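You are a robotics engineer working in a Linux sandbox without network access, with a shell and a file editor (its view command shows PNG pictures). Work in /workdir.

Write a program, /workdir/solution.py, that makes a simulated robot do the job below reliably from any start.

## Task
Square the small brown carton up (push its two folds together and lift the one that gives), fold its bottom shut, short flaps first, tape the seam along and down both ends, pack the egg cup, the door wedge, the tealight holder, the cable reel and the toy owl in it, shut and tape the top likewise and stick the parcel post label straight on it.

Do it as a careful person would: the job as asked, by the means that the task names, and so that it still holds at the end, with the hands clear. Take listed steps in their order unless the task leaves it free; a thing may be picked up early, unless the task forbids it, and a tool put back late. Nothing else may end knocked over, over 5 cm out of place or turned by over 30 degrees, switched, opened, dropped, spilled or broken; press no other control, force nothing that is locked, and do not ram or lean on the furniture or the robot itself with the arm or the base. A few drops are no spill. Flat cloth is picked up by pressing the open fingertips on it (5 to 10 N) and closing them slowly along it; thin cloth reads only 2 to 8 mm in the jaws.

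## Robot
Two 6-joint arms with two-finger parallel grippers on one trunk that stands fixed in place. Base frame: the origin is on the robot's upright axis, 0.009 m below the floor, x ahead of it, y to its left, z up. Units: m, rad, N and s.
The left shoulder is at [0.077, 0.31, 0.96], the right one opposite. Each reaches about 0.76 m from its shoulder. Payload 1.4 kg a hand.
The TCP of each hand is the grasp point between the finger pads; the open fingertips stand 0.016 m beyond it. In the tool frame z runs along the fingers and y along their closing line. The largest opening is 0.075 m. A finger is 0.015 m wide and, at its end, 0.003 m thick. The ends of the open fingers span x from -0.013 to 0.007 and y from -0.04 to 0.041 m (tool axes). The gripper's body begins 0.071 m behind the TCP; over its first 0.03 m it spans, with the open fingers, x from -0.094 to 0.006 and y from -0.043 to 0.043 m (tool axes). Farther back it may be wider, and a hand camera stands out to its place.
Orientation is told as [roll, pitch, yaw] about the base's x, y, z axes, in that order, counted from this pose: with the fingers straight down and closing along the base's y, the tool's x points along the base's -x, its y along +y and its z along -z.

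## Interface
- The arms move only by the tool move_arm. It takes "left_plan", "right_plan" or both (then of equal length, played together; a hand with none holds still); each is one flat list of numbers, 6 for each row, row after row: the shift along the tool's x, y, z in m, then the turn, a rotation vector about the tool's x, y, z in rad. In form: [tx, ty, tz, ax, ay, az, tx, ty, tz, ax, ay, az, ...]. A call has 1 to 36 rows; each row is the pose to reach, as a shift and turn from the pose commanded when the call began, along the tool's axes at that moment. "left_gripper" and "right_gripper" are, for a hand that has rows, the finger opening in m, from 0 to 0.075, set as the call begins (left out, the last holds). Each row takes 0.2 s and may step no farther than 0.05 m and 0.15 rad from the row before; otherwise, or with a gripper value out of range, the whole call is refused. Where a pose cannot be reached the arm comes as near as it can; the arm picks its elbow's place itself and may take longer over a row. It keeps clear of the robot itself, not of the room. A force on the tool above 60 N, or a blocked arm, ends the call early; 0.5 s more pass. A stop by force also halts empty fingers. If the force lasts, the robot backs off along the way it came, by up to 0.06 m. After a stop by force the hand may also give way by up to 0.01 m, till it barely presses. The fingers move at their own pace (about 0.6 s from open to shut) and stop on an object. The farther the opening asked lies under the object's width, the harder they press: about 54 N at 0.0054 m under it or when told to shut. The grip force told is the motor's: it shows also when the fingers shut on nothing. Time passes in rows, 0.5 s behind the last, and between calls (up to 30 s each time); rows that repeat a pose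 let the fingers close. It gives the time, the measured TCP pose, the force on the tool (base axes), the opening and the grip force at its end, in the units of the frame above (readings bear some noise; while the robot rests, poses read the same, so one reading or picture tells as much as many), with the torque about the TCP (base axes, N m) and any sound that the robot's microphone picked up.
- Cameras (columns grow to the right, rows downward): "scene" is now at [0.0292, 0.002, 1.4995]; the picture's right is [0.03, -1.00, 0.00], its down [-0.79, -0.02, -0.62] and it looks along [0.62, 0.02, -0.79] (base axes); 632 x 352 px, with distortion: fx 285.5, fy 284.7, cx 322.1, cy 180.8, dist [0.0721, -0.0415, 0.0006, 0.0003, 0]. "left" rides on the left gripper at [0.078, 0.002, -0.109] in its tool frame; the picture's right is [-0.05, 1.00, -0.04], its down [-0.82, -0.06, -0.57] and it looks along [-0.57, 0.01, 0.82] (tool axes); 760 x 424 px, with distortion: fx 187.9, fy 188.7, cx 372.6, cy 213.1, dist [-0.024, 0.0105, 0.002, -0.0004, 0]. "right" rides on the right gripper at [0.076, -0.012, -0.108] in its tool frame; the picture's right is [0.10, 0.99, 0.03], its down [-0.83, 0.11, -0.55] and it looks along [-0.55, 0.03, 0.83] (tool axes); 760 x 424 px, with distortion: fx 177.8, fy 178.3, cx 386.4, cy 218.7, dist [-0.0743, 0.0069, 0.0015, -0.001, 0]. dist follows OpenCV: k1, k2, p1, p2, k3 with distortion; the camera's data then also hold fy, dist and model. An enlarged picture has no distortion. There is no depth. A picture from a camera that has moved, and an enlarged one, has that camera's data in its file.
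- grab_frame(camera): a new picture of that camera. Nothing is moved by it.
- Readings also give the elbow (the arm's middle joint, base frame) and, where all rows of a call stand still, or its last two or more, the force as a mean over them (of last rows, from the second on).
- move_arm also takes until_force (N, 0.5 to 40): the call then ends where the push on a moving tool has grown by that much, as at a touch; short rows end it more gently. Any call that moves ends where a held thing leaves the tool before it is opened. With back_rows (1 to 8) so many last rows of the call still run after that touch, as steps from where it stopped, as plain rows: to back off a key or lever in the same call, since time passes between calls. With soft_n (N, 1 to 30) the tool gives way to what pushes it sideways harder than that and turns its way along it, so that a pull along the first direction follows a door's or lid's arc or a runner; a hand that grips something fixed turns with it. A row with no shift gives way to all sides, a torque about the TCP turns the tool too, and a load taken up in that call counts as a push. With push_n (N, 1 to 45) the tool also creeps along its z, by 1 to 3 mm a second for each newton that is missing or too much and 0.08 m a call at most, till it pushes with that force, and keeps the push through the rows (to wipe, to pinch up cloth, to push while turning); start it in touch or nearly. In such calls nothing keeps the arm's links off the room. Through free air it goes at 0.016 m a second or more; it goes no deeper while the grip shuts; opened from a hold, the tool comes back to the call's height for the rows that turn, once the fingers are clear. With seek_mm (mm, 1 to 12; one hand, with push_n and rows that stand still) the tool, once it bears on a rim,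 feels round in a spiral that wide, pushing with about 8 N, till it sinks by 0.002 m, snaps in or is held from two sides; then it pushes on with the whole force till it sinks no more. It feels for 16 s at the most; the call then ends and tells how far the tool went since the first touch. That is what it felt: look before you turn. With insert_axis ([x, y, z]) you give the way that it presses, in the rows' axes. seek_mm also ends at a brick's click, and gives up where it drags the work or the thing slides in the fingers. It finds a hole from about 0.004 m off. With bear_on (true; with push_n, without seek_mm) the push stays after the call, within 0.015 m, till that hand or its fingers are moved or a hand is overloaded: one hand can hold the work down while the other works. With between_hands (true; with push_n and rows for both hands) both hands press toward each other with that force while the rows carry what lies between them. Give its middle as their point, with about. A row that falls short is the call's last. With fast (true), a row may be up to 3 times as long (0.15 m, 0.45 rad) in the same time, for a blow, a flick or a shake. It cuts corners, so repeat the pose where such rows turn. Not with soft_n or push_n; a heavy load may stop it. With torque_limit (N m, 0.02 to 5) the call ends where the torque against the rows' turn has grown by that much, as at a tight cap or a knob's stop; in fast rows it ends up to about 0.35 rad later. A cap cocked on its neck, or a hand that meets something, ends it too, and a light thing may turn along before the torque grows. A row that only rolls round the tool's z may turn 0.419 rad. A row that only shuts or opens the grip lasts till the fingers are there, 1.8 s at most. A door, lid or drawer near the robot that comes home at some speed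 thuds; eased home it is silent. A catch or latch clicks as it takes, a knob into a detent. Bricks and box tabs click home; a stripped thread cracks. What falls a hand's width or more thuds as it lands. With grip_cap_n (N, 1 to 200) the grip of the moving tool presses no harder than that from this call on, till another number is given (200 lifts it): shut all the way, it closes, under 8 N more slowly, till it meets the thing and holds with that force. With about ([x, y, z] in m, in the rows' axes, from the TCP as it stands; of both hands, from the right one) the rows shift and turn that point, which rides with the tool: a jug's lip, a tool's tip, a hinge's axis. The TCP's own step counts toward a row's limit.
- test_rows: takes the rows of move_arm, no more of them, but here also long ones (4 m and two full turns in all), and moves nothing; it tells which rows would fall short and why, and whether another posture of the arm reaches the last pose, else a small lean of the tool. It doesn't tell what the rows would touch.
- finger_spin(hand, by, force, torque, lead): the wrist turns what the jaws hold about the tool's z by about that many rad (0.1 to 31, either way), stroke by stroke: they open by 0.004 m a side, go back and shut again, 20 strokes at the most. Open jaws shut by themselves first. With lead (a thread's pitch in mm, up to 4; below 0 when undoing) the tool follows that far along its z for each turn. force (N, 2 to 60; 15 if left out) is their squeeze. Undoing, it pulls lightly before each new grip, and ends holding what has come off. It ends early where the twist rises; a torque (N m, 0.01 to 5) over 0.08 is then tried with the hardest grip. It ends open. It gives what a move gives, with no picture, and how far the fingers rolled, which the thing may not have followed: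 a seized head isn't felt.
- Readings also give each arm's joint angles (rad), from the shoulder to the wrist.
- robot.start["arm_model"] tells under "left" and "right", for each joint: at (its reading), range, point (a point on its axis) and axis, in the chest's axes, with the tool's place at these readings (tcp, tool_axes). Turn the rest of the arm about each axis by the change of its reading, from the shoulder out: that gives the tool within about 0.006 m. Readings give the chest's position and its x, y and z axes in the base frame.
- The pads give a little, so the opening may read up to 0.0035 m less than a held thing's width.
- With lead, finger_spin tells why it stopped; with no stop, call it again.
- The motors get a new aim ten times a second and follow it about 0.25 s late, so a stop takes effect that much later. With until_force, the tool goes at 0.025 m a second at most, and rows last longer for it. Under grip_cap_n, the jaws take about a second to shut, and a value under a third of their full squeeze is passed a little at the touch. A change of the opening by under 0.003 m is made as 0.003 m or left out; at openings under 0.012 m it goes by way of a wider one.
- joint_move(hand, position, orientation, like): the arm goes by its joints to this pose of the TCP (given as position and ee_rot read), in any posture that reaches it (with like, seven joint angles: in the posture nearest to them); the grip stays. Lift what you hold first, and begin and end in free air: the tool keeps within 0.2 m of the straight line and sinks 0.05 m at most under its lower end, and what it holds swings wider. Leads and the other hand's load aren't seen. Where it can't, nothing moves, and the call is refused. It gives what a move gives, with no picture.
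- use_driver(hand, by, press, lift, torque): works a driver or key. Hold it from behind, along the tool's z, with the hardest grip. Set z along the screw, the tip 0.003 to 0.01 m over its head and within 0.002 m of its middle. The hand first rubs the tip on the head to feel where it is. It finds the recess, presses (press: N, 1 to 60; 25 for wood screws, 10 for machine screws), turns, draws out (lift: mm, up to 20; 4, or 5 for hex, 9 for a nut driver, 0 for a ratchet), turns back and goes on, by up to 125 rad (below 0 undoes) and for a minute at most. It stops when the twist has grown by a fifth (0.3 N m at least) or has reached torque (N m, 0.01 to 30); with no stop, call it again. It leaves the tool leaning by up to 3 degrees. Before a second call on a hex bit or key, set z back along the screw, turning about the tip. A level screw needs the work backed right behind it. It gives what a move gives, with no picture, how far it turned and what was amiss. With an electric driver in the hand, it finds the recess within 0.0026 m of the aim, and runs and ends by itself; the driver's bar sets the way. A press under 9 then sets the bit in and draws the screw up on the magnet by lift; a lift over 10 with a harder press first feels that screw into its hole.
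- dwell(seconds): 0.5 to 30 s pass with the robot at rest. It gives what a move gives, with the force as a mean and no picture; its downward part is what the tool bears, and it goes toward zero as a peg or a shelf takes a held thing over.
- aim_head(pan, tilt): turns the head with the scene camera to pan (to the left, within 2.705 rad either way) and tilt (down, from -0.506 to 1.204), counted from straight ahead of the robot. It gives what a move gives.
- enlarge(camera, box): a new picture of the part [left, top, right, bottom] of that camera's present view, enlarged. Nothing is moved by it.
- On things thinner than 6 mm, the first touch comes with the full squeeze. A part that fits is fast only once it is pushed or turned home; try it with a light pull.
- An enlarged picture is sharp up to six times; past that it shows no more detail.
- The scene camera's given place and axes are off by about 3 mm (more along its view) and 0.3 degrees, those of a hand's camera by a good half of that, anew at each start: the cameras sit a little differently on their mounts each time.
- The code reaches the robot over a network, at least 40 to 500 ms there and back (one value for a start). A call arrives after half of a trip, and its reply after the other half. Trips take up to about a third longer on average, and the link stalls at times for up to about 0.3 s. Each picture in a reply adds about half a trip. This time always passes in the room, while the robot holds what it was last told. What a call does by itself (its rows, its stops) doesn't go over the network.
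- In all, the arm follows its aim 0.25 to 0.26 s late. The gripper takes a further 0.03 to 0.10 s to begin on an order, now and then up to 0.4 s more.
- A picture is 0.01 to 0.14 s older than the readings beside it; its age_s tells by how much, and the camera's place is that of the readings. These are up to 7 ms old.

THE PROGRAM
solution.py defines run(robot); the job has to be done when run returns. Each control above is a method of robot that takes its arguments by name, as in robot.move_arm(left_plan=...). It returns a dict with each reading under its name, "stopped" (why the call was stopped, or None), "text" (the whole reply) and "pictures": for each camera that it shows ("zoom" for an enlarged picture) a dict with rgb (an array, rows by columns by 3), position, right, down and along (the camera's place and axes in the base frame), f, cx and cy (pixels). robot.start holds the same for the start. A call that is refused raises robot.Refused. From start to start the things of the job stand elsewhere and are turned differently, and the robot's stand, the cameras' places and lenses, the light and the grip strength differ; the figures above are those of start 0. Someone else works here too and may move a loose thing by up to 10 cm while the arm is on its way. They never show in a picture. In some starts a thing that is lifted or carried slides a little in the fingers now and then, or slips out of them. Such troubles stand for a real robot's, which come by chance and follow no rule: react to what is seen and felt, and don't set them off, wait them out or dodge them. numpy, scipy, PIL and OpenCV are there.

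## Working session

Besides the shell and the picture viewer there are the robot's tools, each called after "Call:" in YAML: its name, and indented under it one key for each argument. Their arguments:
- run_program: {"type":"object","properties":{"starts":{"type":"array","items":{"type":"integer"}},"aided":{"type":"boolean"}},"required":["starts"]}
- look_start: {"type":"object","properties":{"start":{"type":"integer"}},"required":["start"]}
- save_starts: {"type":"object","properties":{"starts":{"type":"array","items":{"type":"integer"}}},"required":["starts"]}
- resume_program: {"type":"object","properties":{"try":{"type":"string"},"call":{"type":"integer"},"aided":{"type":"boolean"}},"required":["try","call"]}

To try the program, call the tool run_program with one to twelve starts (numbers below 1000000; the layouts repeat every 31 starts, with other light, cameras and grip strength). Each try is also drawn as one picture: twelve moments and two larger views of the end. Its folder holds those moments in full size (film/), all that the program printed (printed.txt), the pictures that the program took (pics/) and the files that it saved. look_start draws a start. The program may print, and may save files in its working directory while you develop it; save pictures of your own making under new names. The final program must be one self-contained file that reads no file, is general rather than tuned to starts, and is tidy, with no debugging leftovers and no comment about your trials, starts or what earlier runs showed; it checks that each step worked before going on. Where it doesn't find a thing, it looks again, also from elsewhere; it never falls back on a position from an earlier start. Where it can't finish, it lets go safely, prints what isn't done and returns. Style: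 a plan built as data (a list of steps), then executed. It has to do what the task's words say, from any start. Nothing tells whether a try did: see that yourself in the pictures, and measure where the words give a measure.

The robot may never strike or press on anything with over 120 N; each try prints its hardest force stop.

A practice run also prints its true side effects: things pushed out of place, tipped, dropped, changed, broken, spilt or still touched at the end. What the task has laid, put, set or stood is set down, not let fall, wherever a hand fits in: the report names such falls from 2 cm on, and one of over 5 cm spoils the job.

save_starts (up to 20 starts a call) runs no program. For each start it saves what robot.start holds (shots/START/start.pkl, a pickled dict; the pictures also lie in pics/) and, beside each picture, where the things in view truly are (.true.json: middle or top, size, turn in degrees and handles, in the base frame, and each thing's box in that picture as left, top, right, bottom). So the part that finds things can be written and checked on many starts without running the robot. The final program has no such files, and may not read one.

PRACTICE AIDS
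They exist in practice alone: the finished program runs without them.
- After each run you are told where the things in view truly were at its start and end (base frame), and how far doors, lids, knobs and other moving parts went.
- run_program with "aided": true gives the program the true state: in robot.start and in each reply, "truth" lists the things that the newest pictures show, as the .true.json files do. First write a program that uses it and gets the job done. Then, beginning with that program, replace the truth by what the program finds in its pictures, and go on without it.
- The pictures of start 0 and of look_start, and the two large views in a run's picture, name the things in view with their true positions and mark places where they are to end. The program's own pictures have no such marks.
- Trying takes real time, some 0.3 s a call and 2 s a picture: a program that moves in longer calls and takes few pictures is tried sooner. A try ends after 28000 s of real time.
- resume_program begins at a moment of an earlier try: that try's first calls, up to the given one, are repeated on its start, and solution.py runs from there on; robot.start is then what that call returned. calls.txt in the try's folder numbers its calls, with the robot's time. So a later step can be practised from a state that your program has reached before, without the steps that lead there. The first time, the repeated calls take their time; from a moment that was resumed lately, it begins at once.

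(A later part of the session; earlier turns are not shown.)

View /workdir/tmp/a.png

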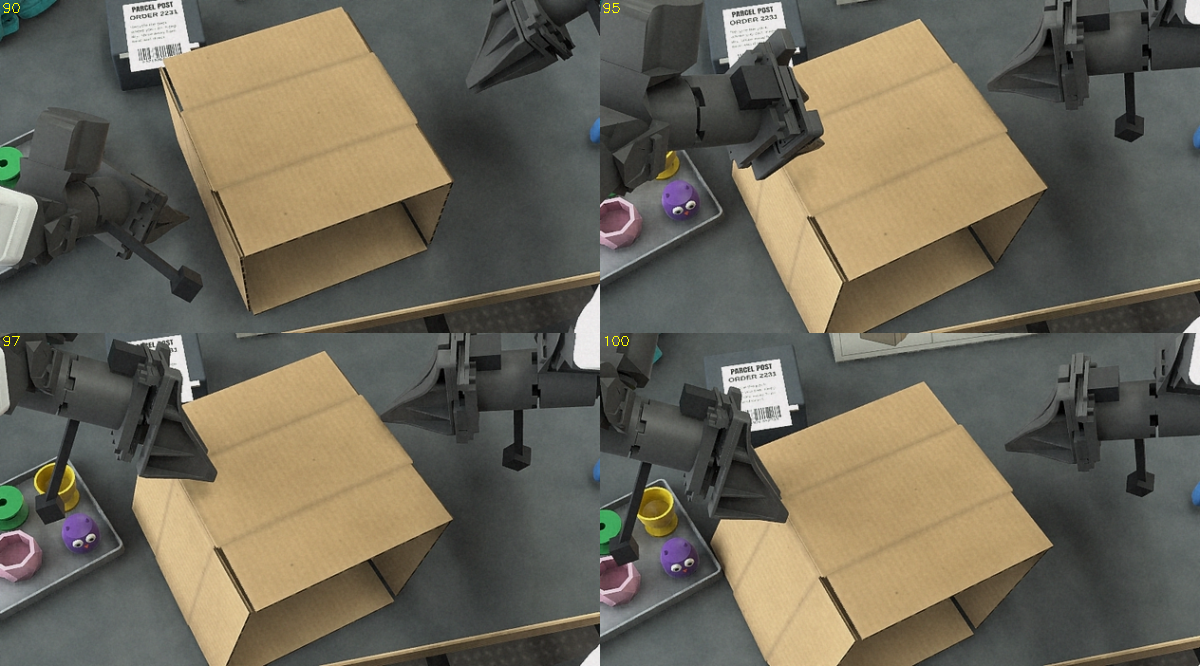

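```bash
cd /workdir && ls . src exp runs
```

```text
.:
build.py
exp
lg
mont.py
old
pics
runs
shots
solution.py
src
start0
tmp
zs

exp:
base.py
e1.py
e2.py
e3.py
e4.py
e5.py
e6.py
e7.py

runs:
003_start0
004_start0
005_start0
006_start0
007_start2
007_start3
007_start4
007_start6
007_start7
007_start9
008_start6
009_start6
010_start3
011_start3
012_start3
013_start3
014_start3
015_start3
016_start0
016_start18
016_start3
016_start6
017_start6
018_start6
019_start6
020_start6
021_start6

src:
calib.py
dev.py
kin.py
rig.py
see.py
tools.py
```

```bash
cd /workdir && cat src/kin.py src/rig.py
```

```text
import copy
import itertools
import math

import cv2
import numpy as np
from scipy.optimize import least_squares
from scipy.spatial.transform import Rotation

# ---------------------------------------------------------------- geometry

AHEAD, LEFT, UP = np.eye(3)
R_DOWN = np.diag([-1.0, 1.0, -1.0])
DEG = math.pi / 180
HANDS = ('left', 'right')
OTHER = {'left': 'right', 'right': 'left'}


class Failed(Exception):
    """A step could not be done."""


def vec(*a):
    return np.array(a, float)


def norm(v):
    return np.linalg.norm(v, axis=-1)


def unit(v):
    v = np.asarray(v, float)
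    return v / np.maximum(norm(v), 1e-12)[..., None]


def rotv(v):
    return cv2.Rodrigues(np.asarray(v, float))[0]


def rot(axis, angle):
    return rotv(np.asarray(axis, float) * float(angle))


def rlog(R):
    return Rotation.from_matrix(R).as_rotvec()


def spins(axis, angles):
    """Rotations about one coordinate axis, for an array of angles."""
    i, j = (axis + 1) % 3, (axis + 2) % 3
    R = np.zeros(np.shape(angles) + (3, 3))
    R[..., axis, axis] = 1
    R[..., i, i] = R[..., j, j] = np.cos(angles)
    R[..., j, i] = np.sin(angles)
    R[..., i, j] = -R[..., j, i]
    return R


def from_rpy(rpy):
    return Rotation.from_euler('xyz', rpy).as_matrix() @ R_DOWN


def to_rpy(R):
    return Rotation.from_matrix(R @ R_DOWN).as_euler('xyz')


def axes(z, x):
    """Tool axes with the fingers along z and the camera's side toward x."""
    z = unit(z)
    y = unit(np.cross(z, x))
    return np.column_stack([np.cross(y, z), y, z])


def heading(yaw):
    return vec(math.cos(yaw), math.sin(yaw), 0)


def bearing(v):
    return math.atan2(v[1], v[0])


def leaning(toward, tilt):
    """The downward direction, tilted toward a level one."""
    return math.sin(tilt) * np.asarray(toward) - math.cos(tilt) * UP


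def wrap(angle, period=2 * math.pi):
    return (angle + period / 2) % period - period / 2


class Pose:
    """A place and three axes (the columns of R)."""

    def __init__(self, p, R=None):
        self.p = np.array(p, float)
        self.R = np.eye(3) if R is None else np.array(R, float)

    def __mul__(self, other):
        return Pose(self.p + self.R @ other.p, self.R @ other.R)

    def inv(self):
        return Pose(-self.R.T @ self.p, self.R.T)

    def at(self, *local):
        return np.asarray(local[0] if len(local) == 1 else local, float) @ self.R.T + self.p

    def local(self, points):
        return (np.asarray(points, float) - self.p) @ self.R

    def moved(self, shift):
        return Pose(self.p + shift, self.R)

    def back(self, distance):
        return Pose(self.p - distance * self.R[:, 2], self.R)

    def turned(self, axis, angle, about=None):
        R = rot(axis, angle)
        about = self.p if about is None else about
        return Pose(about + R @ (self.p - about), R @ self.R)

    def toward(self, other, share):
        return Pose(self.p + share * (other.p - self.p), rotv(share * rlog(other.R @ self.R.T)) @ self.R)

    def angle_to(self, other):
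        return float(norm(rlog(other.R @ self.R.T)))


class Box:
    """A block, given by the pose of its middle and its half sizes."""
    SIGNS = np.array(list(itertools.product((-1, 1), repeat=3)), float)

    def __init__(self, pose, half):
        self.pose, self.half = pose, np.array(half, float)

    def corners(self):
        return self.pose.at(self.SIGNS * self.half)

    def distance(self, points):
        d = np.abs(self.pose.local(points)) - self.half
        return norm(np.maximum(d, 0)) + np.minimum(d.max(-1), 0)


# ---------------------------------------------------------------- the arms

class Arm:
    """An arm's kinematics. Its joints: swivel, shoulder, elbow, wrist pitch, wrist yaw and roll."""
    LINKS = np.array([[0.02, 0, 0], [0, 0, 0.264], [0.245, 0, 0.06], [0, 0, -0.074], [0, 0, 0], [-0.044, 0, -0.1663]])
    SHAFTS = (2, 1, 1, 1, 0, 2)
    ZERO = vec(0, 0, 1, 1, 0, 0) * math.pi / 2
    LOW = vec(-2.5, -1.536, 0.035, -1.536, -1.536, -2.059)
    HIGH = vec(2.5, 2.059, 3.054, 1.536, 1.536, 2.059)
    STIFFNESS = vec(80, 80, 80, 10, 10, 10)
    # balls (x, y, z, radius) that cover a finger and the rest of the hand, in the tool's axes
    FINGER = np.array([[0, .002, .011, .006], [-.004, .003, -.001, .009], [-.001, .006, -.018, .010],
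                       [-.018, .005, -.014, .010], [-.005, .009, -.036, .013], [-.033, .008, -.03, .012],
                       [-.008, .014, -.058, .016], [-.048, .012, -.048, .014], [-.072, .014, -.066, .016]])
    HAND = np.array([[x, y, -.088, .02] for x in (-.008, -.043, -.078) for y in (-.027, 0, .027)] +
                    [[-.044, 0, -.12, .032], [-.044, 0, -.166, .045], [.015, 0, -.125, .012],
                     [.045, 0, -.125, .012], [.085, 0, -.122, .028]])

    def __init__(self, hand):
        self.side = 1 if hand == 'right' else -1
        self.shift = np.zeros(3)

    @property
    def base(self):
        return vec(0.06, -0.3 * self.side, 0.96) + self.shift

    def joints(self, reading):
        s = self.side
        return vec(s * reading[0], reading[1], reading[3], reading[4], s * (math.pi / 2 - reading[5]), -s * reading[6])

    def chain(self, q):
        """The tool's place and axes, and each joint's place and shaft; q may be an array of postures."""
        q = np.asarray(q, float) - self.ZERO
        p, R = self.base + np.zeros(q.shape[:-1] + (3,)), np.eye(3)
        points, shafts = [], []
        for i, shaft in enumerate(self.SHAFTS):
            R = R @ spins(shaft, q[..., i])
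            points.append(p)
            shafts.append(R[..., shaft])
            p = p + R @ self.LINKS[i]
        return p, R @ R_DOWN, np.stack(points, -2), np.stack(shafts, -2)

    def forward(self, q):
        return Pose(*self.chain(q)[:2])

    def inverse(self, poses):
        """The postures for a list of poses, and the room (rad) that each has to the arm's limits."""
        R = np.array([pose.R for pose in poses]) @ R_DOWN
        wrist = np.array([pose.p for pose in poses]) - R @ self.LINKS[5] - self.base
        swivel = np.arctan2(wrist[:, 1], wrist[:, 0])
        M = spins(2, -swivel) @ R
        pitch = wrap(np.arctan2(M[:, 0, 2], M[:, 2, 2]) + 1.0) - 1.0
        link = -self.LINKS[3, 2]
        out = norm(wrist[:, :2]) - self.LINKS[0, 0] + link * np.sin(pitch)
        up = wrist[:, 2] + link * np.cos(pitch)
        upper, fore = self.LINKS[1, 2], norm(self.LINKS[2])
        cosine = (out ** 2 + up ** 2 - upper ** 2 - fore ** 2) / (2 * upper * fore)
        bend = np.arccos(np.clip(cosine, -1, 1))
        shoulder = np.arctan2(out, up) - np.arctan2(fore * np.sin(bend), upper + fore * np.cos(bend))
        elbow = bend + math.atan2(self.LINKS[2, 2], self.LINKS[2, 0])
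        q = np.column_stack([swivel, shoulder, elbow, pitch + math.pi - shoulder - elbow,
                             -np.arcsin(np.clip(M[:, 1, 2], -1, 1)), np.arctan2(M[:, 1, 0], M[:, 1, 1])])
        stretch = 8 * (upper + fore - np.hypot(out, up))
        return q, np.minimum(np.minimum(q - self.LOW, self.HIGH - q).min(1), stretch)

    def torques(self, q, force, point):
        """What the joints must give for the tool to exert this force at a point given in its own axes."""
        p, R, points, shafts = self.chain(q)
        at = p + np.einsum('...ij,...j->...i', R, point)
        return np.einsum('...ji,...i->...j', np.cross(shafts, at[..., None, :] - points), force)

    def balls(self, q, opening, held=None):
        """Middles and radii of balls that cover the fingers (first), the hand, what it holds and the links."""
        p, R, points, _ = self.chain(q)
        finger = self.FINGER + [0, opening / 2, 0, 0]
        local = np.vstack([finger, finger * [1, -1, 1, 1], self.HAND] + ([] if held is None else [held]))
        middles = [p[..., None, :] + np.einsum('...ij,kj->...ki', R, local[:, :3])]
        for joint, shares in ((1, (0.5, 0.75, 1.0)), (2, (0.25, 0.5, 0.75, 1.0))):
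            a, b = points[..., joint, None, :], points[..., joint + 1, None, :]
            middles.append(a + vec(*shares)[:, None] * (b - a))
        return np.concatenate(middles, -2), np.r_[local[:, 3], .045, .045, .06, .065, .05, .04, .045]
from kin import *  # LOCAL


class View:
    """A picture with its camera."""

    def __init__(self, d):
        self.rgb = np.ascontiguousarray(d['rgb']).astype(np.uint8)
        u, _, vt = np.linalg.svd(np.column_stack([d['right'], d['down'], d['along']]))
        self.pose = Pose(d['position'], u @ vt)
        self.K = np.array([[d['f'], 0, d['cx'] - 0.5], [0, d.get('fy', d['f']), d['cy'] - 0.5], [0, 0, 1.0]])
        self.dist = np.array(d.get('dist', np.zeros(5)), float)
        self.h, self.w = self.rgb.shape[:2]

    def project(self, points, pose=None):
        c = (pose or self.pose).local(points)
        z = np.maximum(c[..., 2], 1e-4)
        x, y = c[..., 0] / z, c[..., 1] / z
        k1, k2, p1, p2, k3 = self.dist
        r2 = np.minimum(x * x + y * y, 6.0)
        g = 1 + r2 * (k1 + r2 * (k2 + r2 * k3))
        xd = x * g + 2 * p1 * x * y + p2 * (r2 + 2 * x * x)
        yd = y * g + p1 * (r2 + 2 * y * y) + 2 * p2 * x * y
        return np.stack([self.K[0, 0] * xd + self.K[0, 2], self.K[1, 1] * yd + self.K[1, 2]], -1)

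    def shows(self, points, rim=4):
        uv = self.project(points)
        return (self.pose.local(points)[..., 2] > 0.02) & np.all((uv > rim) & (uv < [self.w - rim, self.h - rim]), -1)

    def rays(self, pixels):
        pixels = np.asarray(pixels, float)
        n = cv2.undistortPointsIter(pixels.reshape(-1, 1, 2), self.K, self.dist, None, None,
                                    (cv2.TERM_CRITERIA_COUNT, 30, 0)).reshape(-1, 2)
        return (np.c_[n, np.ones(len(n))] @ self.pose.R.T).reshape(pixels.shape[:-1] + (3,))

    def on_level(self, pixels, z):
        d = self.rays(pixels)
        return self.pose.p + d * ((z - self.pose.p[2]) / d[..., 2])[..., None]


class Aim(Pose):
    """A pose of the tool, with the force that it is to exert at a point given in its own axes."""

    def __init__(self, pose, force=None, point=None):
        super().__init__(pose.p, pose.R)
        self.force = np.array(getattr(pose, 'force', (0, 0, 0)) if force is None else force, float)
        self.point = np.array(getattr(pose, 'point', (0, 0, 0.013)) if point is None else point, float)

    def toward(self, other, share):
        return Aim(super().toward(other, share), self.force + share * (other.force - self.force), other.point)


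class Rig:
    """The robot's controls, in true poses of the base frame."""

    def __init__(self, robot):
        self.robot = robot
        self.now = robot.start
        self.arm = {h: Arm(h) for h in HANDS}
        self.offset = {h: np.zeros(6) for h in HANDS}
        self.lens = {h: Pose(np.zeros(3)) for h in HANDS}
        self.payload = {h: (0.0, np.zeros(3)) for h in HANDS}
        self.held = {h: None for h in HANDS}
        self.obstacles = {'stand': [Box(Pose([0.045, 0, 0.6]), (0.115, 0.41, 0.295)),
                                    Box(Pose([-0.04, 0, 1.2]), (0.05, 0.05, 0.4))]}
        self.sent = {h: self.reading(h) for h in HANDS}
        self.aim = {h: Aim(self.pose(h)) for h in HANDS}

    def reading(self, hand):
        return Pose(self.now[hand + '_position'], from_rpy(self.now[hand + '_ee_rot']))

    def read_joints(self, hand):
        return self.arm[hand].joints(self.now[hand + '_joint angles'])

    def joints(self, hand):
        return self.read_joints(hand) + self.offset[hand]

    def pose(self, hand):
        return self.arm[hand].forward(self.joints(hand))

    def width(self, hand):
        return self.now[hand + '_gripper_width']

    def force(self, hand):
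        return np.array(self.now[hand + '_wrist_force'])

    def call(self, name, **arguments):
        reply = getattr(self.robot, name)(**arguments)
        if 'left_position' in reply:
            self.now = reply
        return reply

    def look(self, camera, box=None):
        """A new picture, or an enlarged part of it."""
        if box is None:
            view = View(self.call('grab_frame', camera=camera)['pictures'][camera])
        else:
            view = View(self.call('enlarge', camera=camera, box=[int(round(b)) for b in box])['pictures']['zoom'])
        if camera in HANDS:
            view.mount = self.reading(camera).inv() * view.pose
            view.pose = self.pose(camera) * self.lens[camera] * view.mount
        view.arms = tuple(np.concatenate(part) for part in zip(*(self.balls(h) for h in HANDS)))
        return view

    def balls(self, hand, q=None, opening=None):
        return self.arm[hand].balls(self.joints(hand) if q is None else q,
                                    self.width(hand) if opening is None else opening, self.held[hand])

    def room(self, hand, q, opening=None, ignore=(), other=None):
        """For each of these postures, how far the arm stays from the obstacles, the other arm and itself."""
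        middles, radii = self.balls(hand, q, opening)
        gaps = [box.distance(middles) for name, boxes in self.obstacles.items() if name not in ignore for box in boxes]
        if 'arm' not in ignore:
            theirs, sizes = self.balls(OTHER[hand], other)
            gaps.append((norm(middles[:, :, None] - theirs[..., None, :, :]) - sizes).min(-1))
        own = norm(middles[:, 31:-7, None] - middles[:, None, -7:-2]) - radii[31:-7, None] - radii[-7:-2]
        return np.minimum((np.min(gaps, 0) - radii).min(1), own.min((1, 2)) + 0.02)

    def route(self, hand, start, goal, opening=None, margin=0.02):
        """Postures that lead from start to goal clear of everything: two random trees, then short cuts."""
        ends = np.array([start, goal])
        at_ends = np.minimum(self.room(hand, ends, opening) - 0.002, margin)
        weights = vec(1, 1, 1, 0.6, 0.6, 0.4)

        def line(a, b):
            return np.linspace(a, b, 2 + int(np.abs((b - a) * weights).sum() / 0.06))

        def clear(a, b):
            q = line(a, b)
            need = (at_ends + 0.04 * norm((q[:, None] - ends) * weights)).min(1)
            return np.all(self.room(hand, q, opening) >= np.minimum(need, margin))

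        random = np.random.default_rng(0)
        low, high = np.maximum(Arm.LOW + [0, .3, .5, .1, .1, .1], ends.min(0) - 0.9), np.minimum(Arm.HIGH - .1, ends.max(0) + 0.9)
        trees, way = ([[start]], [[goal]]), [start, goal] if clear(start, goal) else None
        for attempt in range(0 if way else 1500):
            mine, theirs = trees if attempt % 2 else trees[::-1]
            target = low + (high - low) * random.random(6)
            branch = min(mine, key=lambda b: norm((b[-1] - target) * weights))
            new = branch[-1] + (target - branch[-1]) * min(1, random.uniform(0.1, 0.6) / norm((target - branch[-1]) * weights))
            if clear(branch[-1], new):
                mine.append(branch + [new])
                facing = min(theirs, key=lambda b: norm((b[-1] - new) * weights))
                if clear(new, facing[-1]):
                    way = (mine[-1] + facing[::-1])[::1 if attempt % 2 else -1]
                    break
        if way is None:
            raise Failed('the %s arm finds no free way' % hand)
        for _ in range(40 if len(way) > 2 else 0):
            i, j = sorted(random.choice(len(way) - 1, 2, replace=False))
            a, b = (way[k] + random.random() * (way[k + 1] - way[k]) for k in (i, j))
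            if clear(a, b):
                way[i + 1:j + 1] = [a, b]
        return np.vstack([np.linspace(a, b, 2 + int(np.abs(b - a).max() / 0.1))[1:] for a, b in zip(way, way[1:])])

    def travel(self, hand, goal, opening=None):
        """Goes through free air to a pose, and sets the fingers on the way."""
        arm = self.arm[hand]
        q, slack = arm.inverse([self.aim[hand], goal])
        if slack[1] < 0:
            raise Failed('the %s arm cannot reach there' % hand)
        way = self.route(hand, q[0], q[1], max(self.width(hand), opening or 0))
        path = [arm.forward(posture) for posture in way[:-1]] + [goal]
        stopped = self.move({hand: path}, None if opening is None else {hand: opening}, step=0.048, turn=0.14, rest=1)
        if stopped:
            raise Failed('the %s arm was stopped on its way: %s' % (hand, stopped))

    def commands(self, hand, aims):
        """The poses to send so that the soft joints come to rest at these aims."""
        arm = self.arm[hand]
        q, slack = arm.inverse(aims)
        if slack.min() < -0.05:
            raise Failed('the %s arm cannot reach there' % hand)
        weight, middle = self.payload[hand]
        torques = arm.torques(q, np.array([a.force for a in aims]), np.array([a.point for a in aims]))
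        torques += arm.torques(q, weight * UP, middle)
        q = q - self.offset[hand] + torques / arm.STIFFNESS
        q = np.clip(q, arm.LOW + [.01, .01, .3, .01, .01, .01], arm.HIGH - 0.01)
        return [Pose(p - arm.shift, R) for p, R in zip(*arm.chain(q)[:2])]

    def jump(self, hand, pose):
        """Goes to a pose by the joints; this also tells exactly what the arm was last sent."""
        sent = self.commands(hand, [Aim(pose)])[0]
        self.call('joint_move', hand=hand, position=sent.p.tolist(), orientation=to_rpy(sent.R).tolist())
        self.sent[hand], self.aim[hand] = sent, Aim(pose)

    def move(self, paths, grips=None, step=0.03, turn=0.12, rest=0, **options):
        """Plays the hands' lists of aims together; tells why it stopped, if it did."""
        paths = {h: [Aim(a) for a in (p if isinstance(p, list) else [p])] for h, p in paths.items()}
        rows = {h: [] for h in paths}
        last = {h: self.aim[h] for h in paths}
        for i in range(max(len(p) for p in paths.values())):
            goal = {h: p[min(i, len(p) - 1)] for h, p in paths.items()}
            for h, part in self.divide(last, goal, step, turn).items():
                rows[h] += part
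            last = goal
        rows = {h: self.commands(h, rows[h]) for h in paths}
        sends = {h: [self.sent[h]] for h in paths}
        for goal in zip(*rows.values()):
            for h, part in self.divide({h: sends[h][-1] for h in paths}, dict(zip(rows, goal)), 0.048, 0.14).items():
                sends[h] += part
        sends = {h: s[1:] + s[-1:] * rest for h, s in sends.items()}
        for first in range(0, len(sends[h]), 36):
            arguments = dict(options)
            for h in paths:
                steps = [self.sent[h].inv() * s for s in sends[h][first:first + 36]]
                arguments[h + '_plan'] = [float(v) for s in steps for v in (*s.p, *rlog(s.R))]
                if grips and h in grips and first == 0:
                    arguments[h + '_gripper'] = float(grips[h])
            reply = self.call('move_arm', **arguments)
            stopped = reply['stopped'] or ('out of reach' if 'out of reach' in reply['text'] else None)
            for h in paths:
                self.sent[h] = self.reading(h) if stopped else sends[h][first:first + 36][-1]
                self.aim[h] = Aim(self.pose(h)) if stopped else last[h]
            if stopped:
                return stopped
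        return None

    @staticmethod
    def divide(starts, goals, step, turn):
        """Equally many rows for each hand, none longer than this step and turn."""
        n = max(max(norm(goals[h].p - starts[h].p) / step, starts[h].angle_to(goals[h]) / turn,
                    norm(Aim(goals[h]).force - Aim(starts[h]).force) / 2.5) for h in goals)
        n = max(1, math.ceil(n - 1e-6))
        return {h: [starts[h].toward(goals[h], (k + 1) / n) for k in range(n)] for h in goals}

    def grip(self, hand, width, rows=4, **options):
        return self.move({hand: [self.aim[hand]] * rows}, {hand: width}, **options)
```

```bash
cd /workdir && cat exp/base.py exp/e7.py src/dev.py
```

```text
ROLLER=vec(.235,-.033,0)
GUN_BALLS=np.array([[x,0,0,.021] for x in (-.045,-.015,.015,.05)]+[[.129+.028*math.cos(a),.0265+.028*math.sin(a),0,.033] for a in np.arange(6)*math.pi/3]+[[.19,-.015,-.005,.026],[.225,-.025,.012,.02],[.225,-.025,-.012,.02]])
def gun_boxes(G): return [Box(G*Pose([.005,0,0]),(.066,.013,.018)),Box(G*Pose([.125,.0265,0]),(.057,.053,.029)),Box(G*Pose([.21,-.015,0]),(.04,.032,.029))]
def gun_at(roller,d,al):
    n=np.cross(UP,d); x=rot(n,al)@-UP; R=np.column_stack([x,np.cross(n,x),n]); return Pose(roller-R@ROLLER,R)
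def grasp(phi,rev,gx):
    z=vec(math.sin(phi),0,-math.cos(phi)); return Pose([gx,0,-0.006],axes(z,[1 if rev else -1,0,0]))
def tip(p,z,x):
    R=axes(z,x); return Pose(p-0.016*R[:,2],R)
def tbox(t,extra=0): return Box(Pose(vec(*t['centre'])+[0,0,extra/2],rot(UP,t['yaw']*DEG)),vec(*t['size'])/2+[0,0,extra/2])
def true_gun(g):
    t=g.T['blue tape gun']; return Pose(t['handles'][0],rot(UP,t['yaw']*DEG))
def hold(g,K):
    if K is None: g.payload['right']=(0,np.zeros(3)); g.held['right']=None
    else: g.payload['right']=(5.2,K.local([.1,.01,0])); g.held['right']=np.c_[K.local(GUN_BALLS[:,:3]),GUN_BALLS[:,3]]; g.obstacles.pop('gun',None)
def begin(robot):
    g=Rig(robot)
    for h in HANDS: g.jump(h,PARK[h])
    g.call('aim_head',pan=-0.3,tilt=1.0); v=g.look('scene'); g.wide=v
    c=g.T['carton']; zt=c['centre'][2]-0.00175
    x0=np.r_[(vec(*c['centre'])+0.075*heading(c['yaw']*DEG))[:2],zt,c['yaw']*DEG]
    C=flat_carton(*x0)
    g.obstacles['table']=[Box(Pose([0.7,0,zt-0.3]),(.6,1.2,.3))]
    g.obstacles['things']=[Box(Pose([0.7,0,zt]),(.6,1.2,.08))]
    g.obstacles['back']=[Box(Pose([0.9,0,zt]),(.2,1.2,.3))]
    for h in HANDS: calibrate(g,h,C,zt)
    del g.obstacles['things']
    for n,e in (('label feeder',0),('order tray',0.04)):
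        if n in g.T: g.obstacles[n]=[tbox(g.T[n],e)]
    if 'blue tape gun' in g.T: g.obstacles['gun']=gun_boxes(true_gun(g))
    g.zt=zt; g.C=C
    checkpoint(g,g,'calibrated')
    return g
def again(robot,run,n):
    g=restore(run,n); g.robot=robot; return g
def peek(g,P,half=0.25):
    v=zoom_at(g,'scene',P,g.wide.K[0,0]*half,g.wide); v.pose=v.pose.moved(getattr(g,'bias',0)); return v
def regrip_gun(g):
    G=true_gun(g); K=grasp(10*DEG,0,0.02)
    g.travel('right',(G*K).back(0.08),0.06); g.move({'right':G*K},step=0.015,rest=1); g.grip('right',0,5); hold(g,K)
    G2=Pose([0.37,-0.60,G.p[2]],rot(UP,-116*DEG))
    g.move({'right':[(G*K).moved(0.03*UP),(G2*K).moved(0.03*UP)]},step=0.02); g.move({'right':G2*K},step=0.01); hold(g,None); g.move({'right':G2*K},rest=2)
    g.grip('right',0.06); g.move({'right':(G2*K).back(0.08)}); g.obstacles['gun']=gun_boxes(G2)
    g.look('right'); log(G2,g.T['blue tape gun'])
    g.G2=G2
def take_gun(g):
    G2=g.G2; K=g.K=grasp(5*DEG,1,0.03)
    g.travel('right',(G2*K).back(0.08),0.06); g.move({'right':G2*K},step=0.015,rest=1); g.grip('right',0,5); hold(g,K)
    g.move({'right':(G2*K).moved(0.08*UP)},step=0.015,rest=1)
def choose(g,hand,options,opening=0.0,ignore=('carton','arm'),what=''):
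    """options: (cost, poses, value)"""
    n=len(options[0][1]); q,slack=g.arm[hand].inverse([p for o in options for p in o[1]])
    room=g.room(hand,q,opening,ignore).reshape(-1,n).min(1); slack=slack.reshape(-1,n).min(1)
    score=np.minimum(slack/0.25,1)+np.minimum(room/0.02,1)-np.array([o[0] for o in options])-10*(slack<0.02)
    i=int(score.argmax()); log('choose',what,hand,options[i][2],'slack %.2f room %.3f'%(slack[i],room[i])); return options[i][2]
def locate(g,C,tag=''):
    v=peek(g,C.pose.p,0.42)
    def make(x):
        c=Carton(Pose(C.pose.p+vec(x[0],x[1],0),rotv([x[4],x[5],x[2]])@C.pose.R),C.corner+x[3],C.flaps+x[6:].reshape(2,4))
        B=c.panels(); dz=(g.zt-min(b.pose.p[2]-np.abs(b.pose.R[2])@b.half for b in B))*UP
        c.pose=c.pose.moved(dz)
        for b in B: b.pose.p+=dz
        return c,B
    x,s=fit_outline([v],g.zt,lambda x:make(x)[1],np.r_[.02,.02,.15,.15,.01,.01,[.1]*8],(0.07,0.04,0.02,0.01,0.005))
    c=make(x)[0]; g.C=c; g.obstacles['carton']=c.panels()
    log('locate',tag,c.pose.p,'yaw %.1f corner %.1f'%(bearing(c.pose.R[:,0])/DEG,c.corner/DEG),np.round(c.flaps/DEG).ravel(),'%.2f'%s,'| front',c.panels()[9].pose.p,g.T['carton']['centre'],g.T['carton']['yaw'],angles(g))
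    return c
def square(g):
    u,v=g.C.pose.R[:,0],g.C.pose.R[:,2]; O=vec(*g.C.pose.p[:2],g.zt)-0.185*u
    def L(a,psi,tilt):
        d=rot(UP,psi*DEG)@u; return tip(O-(0.003+0.007*math.sin(psi*DEG))*u+0.002*UP,leaning(d,(tilt+max(0,a-90)/45*(60-tilt))*DEG),np.cross(d,UP))
    def R(a,psi):
        d=rot(UP,-psi*DEG)@-u; return tip(O+(0.223+0.15*math.cos(a*DEG)+a*0.00005)*u+(0.15*math.sin(a*DEG)+max(0,a-60)*0.00012)*UP,leaning(d,(35+a*0.1)*DEG),np.cross(UP,d))
    ign=('carton','arm','table')
    pl=choose(g,'left',[(abs(p)/100+abs(t-40)/40,[L(2,p,t).moved(-0.012*u),L(135,p,t)],(p,t)) for p in range(0,41,10) for t in (30,35,40,45)],0,ign)
    pr=choose(g,'right',[(abs(p)/100,[R(2,p).moved(0.012*u),R(2,p).moved(0.05*UP),R(45,p),R(90,p),R(135,p)],(p,)) for p in range(0,41,10)],0.01,ign)
    l0,r0=L(2,*pl),R(2,*pr)
    g.travel('left',l0.moved(-0.012*u+0.04*UP),0); g.travel('right',r0.moved(0.012*u+0.04*UP),0.01)
    g.move({'left':[l0.moved(-0.012*u),Aim(l0.moved(-0.012*u),-2.5*UP),Aim(l0.moved(0.01*u),-2.5*UP)],'right':[r0.moved(0.012*u),Aim(r0.moved(0.012*u),-2*UP),Aim(r0.moved(-0.012*u),-2*UP)]},step=0.008,rest=1)
    g.move({'left':Aim(l0,6*u-9*UP),'right':Aim(r0,-7*u-3*UP)},step=0.008,rest=2)
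    def show(t): a,b=(g.pose(h).at(0,0,0.016)-O for h in HANDS); log('>>',t,angles(g),np.round([a@u,a[2],b@u,b[2],norm(b-a)],4),np.round([g.force(h)@u for h in HANDS],1))
    def go(seq): g.move({'left':[Aim(L(a,*pl),0.8*f*u-(9 if a<60 else 4)*UP) for a,f in seq],'right':[Aim(R(a,*pr),-f*u) for a,f in seq]},step=0.01,rest=2); show(seq[-1])
    g.look('scene'); show('squeeze')
    go([(6,10),(10,13),(12,17)]); go([(20,13),(30,9),(40,6),(50,4)])
    if g.T['left wall']['now']<20: raise Failed('flat')
    go([(a,2) for a in range(60,81,10)])
    for T in (1,30,60):
        go([(a,1) for a in range(80,131,10)]+[(135,1.5)])
        for _ in range(max(1,T//30)): g.call('dwell',seconds=min(T,30))
        go([(a,0) for a in range(130,89,-10)])
        P=g.aim['right']; g.move({'right':P.moved(0.07*u)},rest=3); show('free')
    g.move({'left':g.aim['left'].moved(-0.02*u+0.03*UP)})
    g.C=Carton(Pose(O+0.11*u+0.0785*UP,g.C.pose.R),90*DEG); locate(g,g.C)
def turn(g,angle,goal,driver='left',height=0.0,yaw=0.0,F=5):
    """about the long axis, near side up for angle>0; ends with its middle at goal"""
    C=g.C; u=C.pose.R[:,0]*np.sign(-C.pose.R[1,0]); v=np.cross(UP,u); S=np.linspace(0,1,9 if abs(angle)<2 else 17)
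    corners=np.vstack([b.corners() for b in C.panels()])-C.pose.p; E={'left':u,'right':-u}
    def carton(s,lift=0.012):
        R=rot(UP,yaw*s)@rot(-u,angle*s); p=C.pose.p+s*(goal-C.pose.p); p[2]=g.zt-(corners@R.T)[:,2].min()+lift
        return Pose(p,R)
    def drive(s,lift,spin,t0,t1):
        e=E[driver]; x=rot(-u,spin*DEG)@-UP; t=(t0+s*(t1-t0))*DEG
        return carton(s,lift)*tip(-e*(0.1135+0.006*abs(math.sin(t)))+height*UP,e*math.cos(t)+x*math.sin(t),x)
    def pivot(s,lift,az,tilt,roll):
        e=E[OTHER[driver]]; z=leaning(heading(az*DEG+yaw*s),tilt*DEG); R=axes(z,rot(z,roll*DEG)@-UP)
        en=rot(UP,yaw*s)@e
        return tip(carton(s,lift).at(-e*0.1135+height*UP)-R[:,0]*0.005*np.sign(R[:,0]@en)-R[:,1]*0.002*np.sign(R[:,1]@en),z,R[:,0])
    def keys(f,h,*a): return [f(0,0,*a).moved(-0.025*E[h])]+[f(s,0,*a) for s in S[::2]]+[f(1,0,*a).moved(-0.025*E[h])]
    pd=choose(g,driver,[((abs(a)+abs(b)+abs(a-b))/400,keys(drive,driver,sp,a,b),(sp,a,b)) for sp in range(-180,180,15) for a in (-35,-18,0,18,35) for b in (-35,-18,0,18,35)],0.045)
    o=OTHER[driver]; opts=[]; B=np.vstack([Arm.FINGER[2:],Arm.FINGER[2:]*[1,-1,1,1],Arm.HAND])
    for a in itertools.product(range(-150,151,15),(40,55,70,85),range(-90,91,30)):
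        P=pivot(0,0,*a)
        if ((P.at(B[:,:3])-C.pose.p)@E[o]+B[:,3]).max()<-0.1135: opts.append((1-P.R[:,2]@E[o],keys(pivot,o,*a),a))
    pp=choose(g,o,opts)
    grip=lambda h,s,lift=0.012: drive(s,lift,*pd) if h==driver else pivot(s,lift,*pp)
    e=lambda h,s: rot(UP,yaw*s)@E[h]
    for h in HANDS: g.travel(h,grip(h,0,0).moved(-0.025*E[h]),0.045*(h==driver))
    g.move({h:[grip(h,0,0).moved(0.003*E[h]),Aim(grip(h,0,0),F*E[h])] for h in HANDS},step=0.008,rest=2)
    for part in (S[:len(S)//2+1],S[len(S)//2+1:]):
        g.move({h:[Aim(grip(h,s),F*e(h,s)+0.5*UP) for s in part] for h in HANDS},step=0.012,turn=0.08,rest=1); peek(g,C.pose.p,0.42); log(angles(g),[g.force(h) for h in HANDS],g.T['carton']['tilt'])
    g.move({h:Aim(grip(h,1,0),F*e(h,1)) for h in HANDS},step=0.005,rest=1)
    g.move({h:[grip(h,1,0),grip(h,1,0).moved(-0.025*e(h,1))] for h in HANDS},step=0.008)
    end=carton(1,0); locate(g,Carton(Pose(end.p,end.R@C.pose.R),C.corner,C.flaps),'turned')

def slide(g,goal):
    C=g.C.pose; d=unit((C.p-g.arm['right'].base)*[1,1,0]); v=C.R[:,2]
    a=tip(C.p+0.005*UP,leaning(v,20*DEG),-v); b=goal.pose*C.inv()*a
    g.travel('right',a.moved(0.04*UP),0.075); g.move({'right':[a,Aim(a,-6*UP)]},step=0.01,rest=1)
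    g.move({'right':Aim(b,-6*UP)},step=0.012,turn=0.05,rest=1); g.move({'right':[b,b.moved(0.05*UP)]},step=0.015)
    g.travel('right',PARK['right'])
    x0=np.r_[goal.pose.p[:2],g.zt,bearing(goal.pose.R[:,0])]; v=peek(g,goal.pose.p,0.4)
    x,s=fit_outline([v],g.zt,lambda x:flat_carton(*(x0+x)).panels(),vec(.02,.02,1e-6,.1),(0.06,0.02,0.008,0.004))
    g.C=flat_carton(*(x0+x)); log('slid',x,s,g.C.panels()[9].pose.p,g.T['carton']['centre'])
    g.bias=vec(*g.T['carton']['centre'])-g.C.panels()[9].pose.p; g.C.pose=g.C.pose.moved(g.bias)
def run(robot):
    g=again(robot,'020',67)
    square(g); checkpoint(g,g,'squared')
    turn(g,90*DEG,g.C.pose.p+vec(0,0.0,0),height=0.02); checkpoint(g,g,'turned')
# ---- development aids (not part of the final program) ----
import pickle, json, time, glob, os
np.set_printoptions(precision=4, suppress=True, linewidth=170)
Pose.__repr__ = lambda s: '[%.4f %.4f %.4f | %.1f %.1f %.1f]' % (*s.p, *np.degrees(to_rpy(s.R)))
_LOG = open('log.txt', 'w')
_STD = ('clock', 'left_', 'right_', 'chest', 'head pan', 'left joints allow', 'right joints allow')
_call0 = Rig.call
def log(*a):
    print(*a, file=_LOG); _LOG.flush()
def _short(n): return n.replace('small brown carton ', '').replace('small brown ', '')
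def _call(self, name, **k):
    if not hasattr(self, 'n'):
        self.n = 0; self.T = {_short(t['name']): dict(t, n=0) for t in self.robot.start.get('truth', [])}
    self.n += 1
    try:
        r = _call0(self, name, **k)
    except Exception as e:
        log('#%d %s REFUSED %s' % (self.n, name, e)); raise
    extra = [l for l in r['text'].split('\n') if not l.startswith(_STD)] if name not in ('enlarge', 'grab_frame') else []
    opts = {a: (round(b, 4) if isinstance(b, float) else b) for a, b in k.items() if not a.endswith('_plan') and a not in ('position', 'orientation', 'like')}
    s = '#%d %s t=%s %s' % (self.n, name, r.get('clock'), opts or '')
    if name not in ('enlarge', 'grab_frame') and 'left_position' in r:
        for h in HANDS:
            if h + '_plan' in k or k.get('hand') == h or name == 'dwell':
                s += '\n     %s %s F%s w%.4f' % (h[0], self.pose(h), r[h + '_wrist_force'], self.width(h))
    if extra: s += '\n     !! ' + ' | '.join(extra)
    log(s)
    for t in r.get('truth', []): self.T[_short(t['name'])] = dict(t, n=self.n)
    rec = {a: b for a, b in r.items() if a != 'pictures'}
    rec['name'] = name; rec['args'] = k; rec['n'] = self.n
    rec['cams'] = {c: {a: b for a, b in p.items() if a != 'rgb'} for c, p in r.get('pictures', {}).items()}
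    rec['offset'] = {h: self.offset[h].copy() for h in HANDS}
    rec['sent'] = {h: (self.sent[h].p, self.sent[h].R) for h in HANDS}
    with open('rec.pkl', 'ab') as f: pickle.dump(rec, f)
    return r
Rig.call = _call
def truth0(robot):
    return {_short(t['name']): dict(t, n=0) for t in robot.start.get('truth', [])}
def zoom_at(g, cam, P, half, v=None):
    v = v or g.look(cam)
    c = v.project(np.asarray(P, float))
    hw = half; hh = half * v.h / v.w
    c = np.clip(c, [hw, hh], [v.w - hw, v.h - hh])
    return g.look(cam, [c[0] - hw, c[1] - hh, c[0] + hw, c[1] + hh])
def angles(g):
    return ' '.join('%s:%s%s' % (''.join(w[0] for w in n.split()), int(t['now']), '' if t['n'] >= g.n - 3 else '?') for n, t in sorted(g.T.items()) if 'now' in t)
def _plain(o):
    if isinstance(o, dict): return {k: _plain(v) for k, v in o.items()}
    if isinstance(o, (list, tuple)): return type(o)(_plain(v) for v in o)
    if type(o).__name__ in globals() and hasattr(o, '__dict__') and not isinstance(o, type):
        return {'__cls__': type(o).__name__, **{k: _plain(v) for k, v in o.__dict__.items() if k != 'robot'}}
    return o
def _live(o):
    if isinstance(o, dict):
        d = {k: _live(v) for k, v in o.items() if k != '__cls__'}
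        if '__cls__' not in o: return d
        x = object.__new__(globals()[o['__cls__']]); x.__dict__.update(d); return x
    if isinstance(o, (list, tuple)): return type(o)(_live(v) for v in o)
    return o
def checkpoint(g, state, tag=''):
    """state: anything; g is stored in it or beside it"""
    pickle.dump(_plain(state), open('ck_%d.pkl' % g.n, 'wb')); log('== CHECKPOINT', g.n, tag)
def restore(run, n):
    return _live(pickle.load(open(glob.glob('/workdir/runs/%s*/ck_%d.pkl' % (run, n))[0], 'rb')))
```

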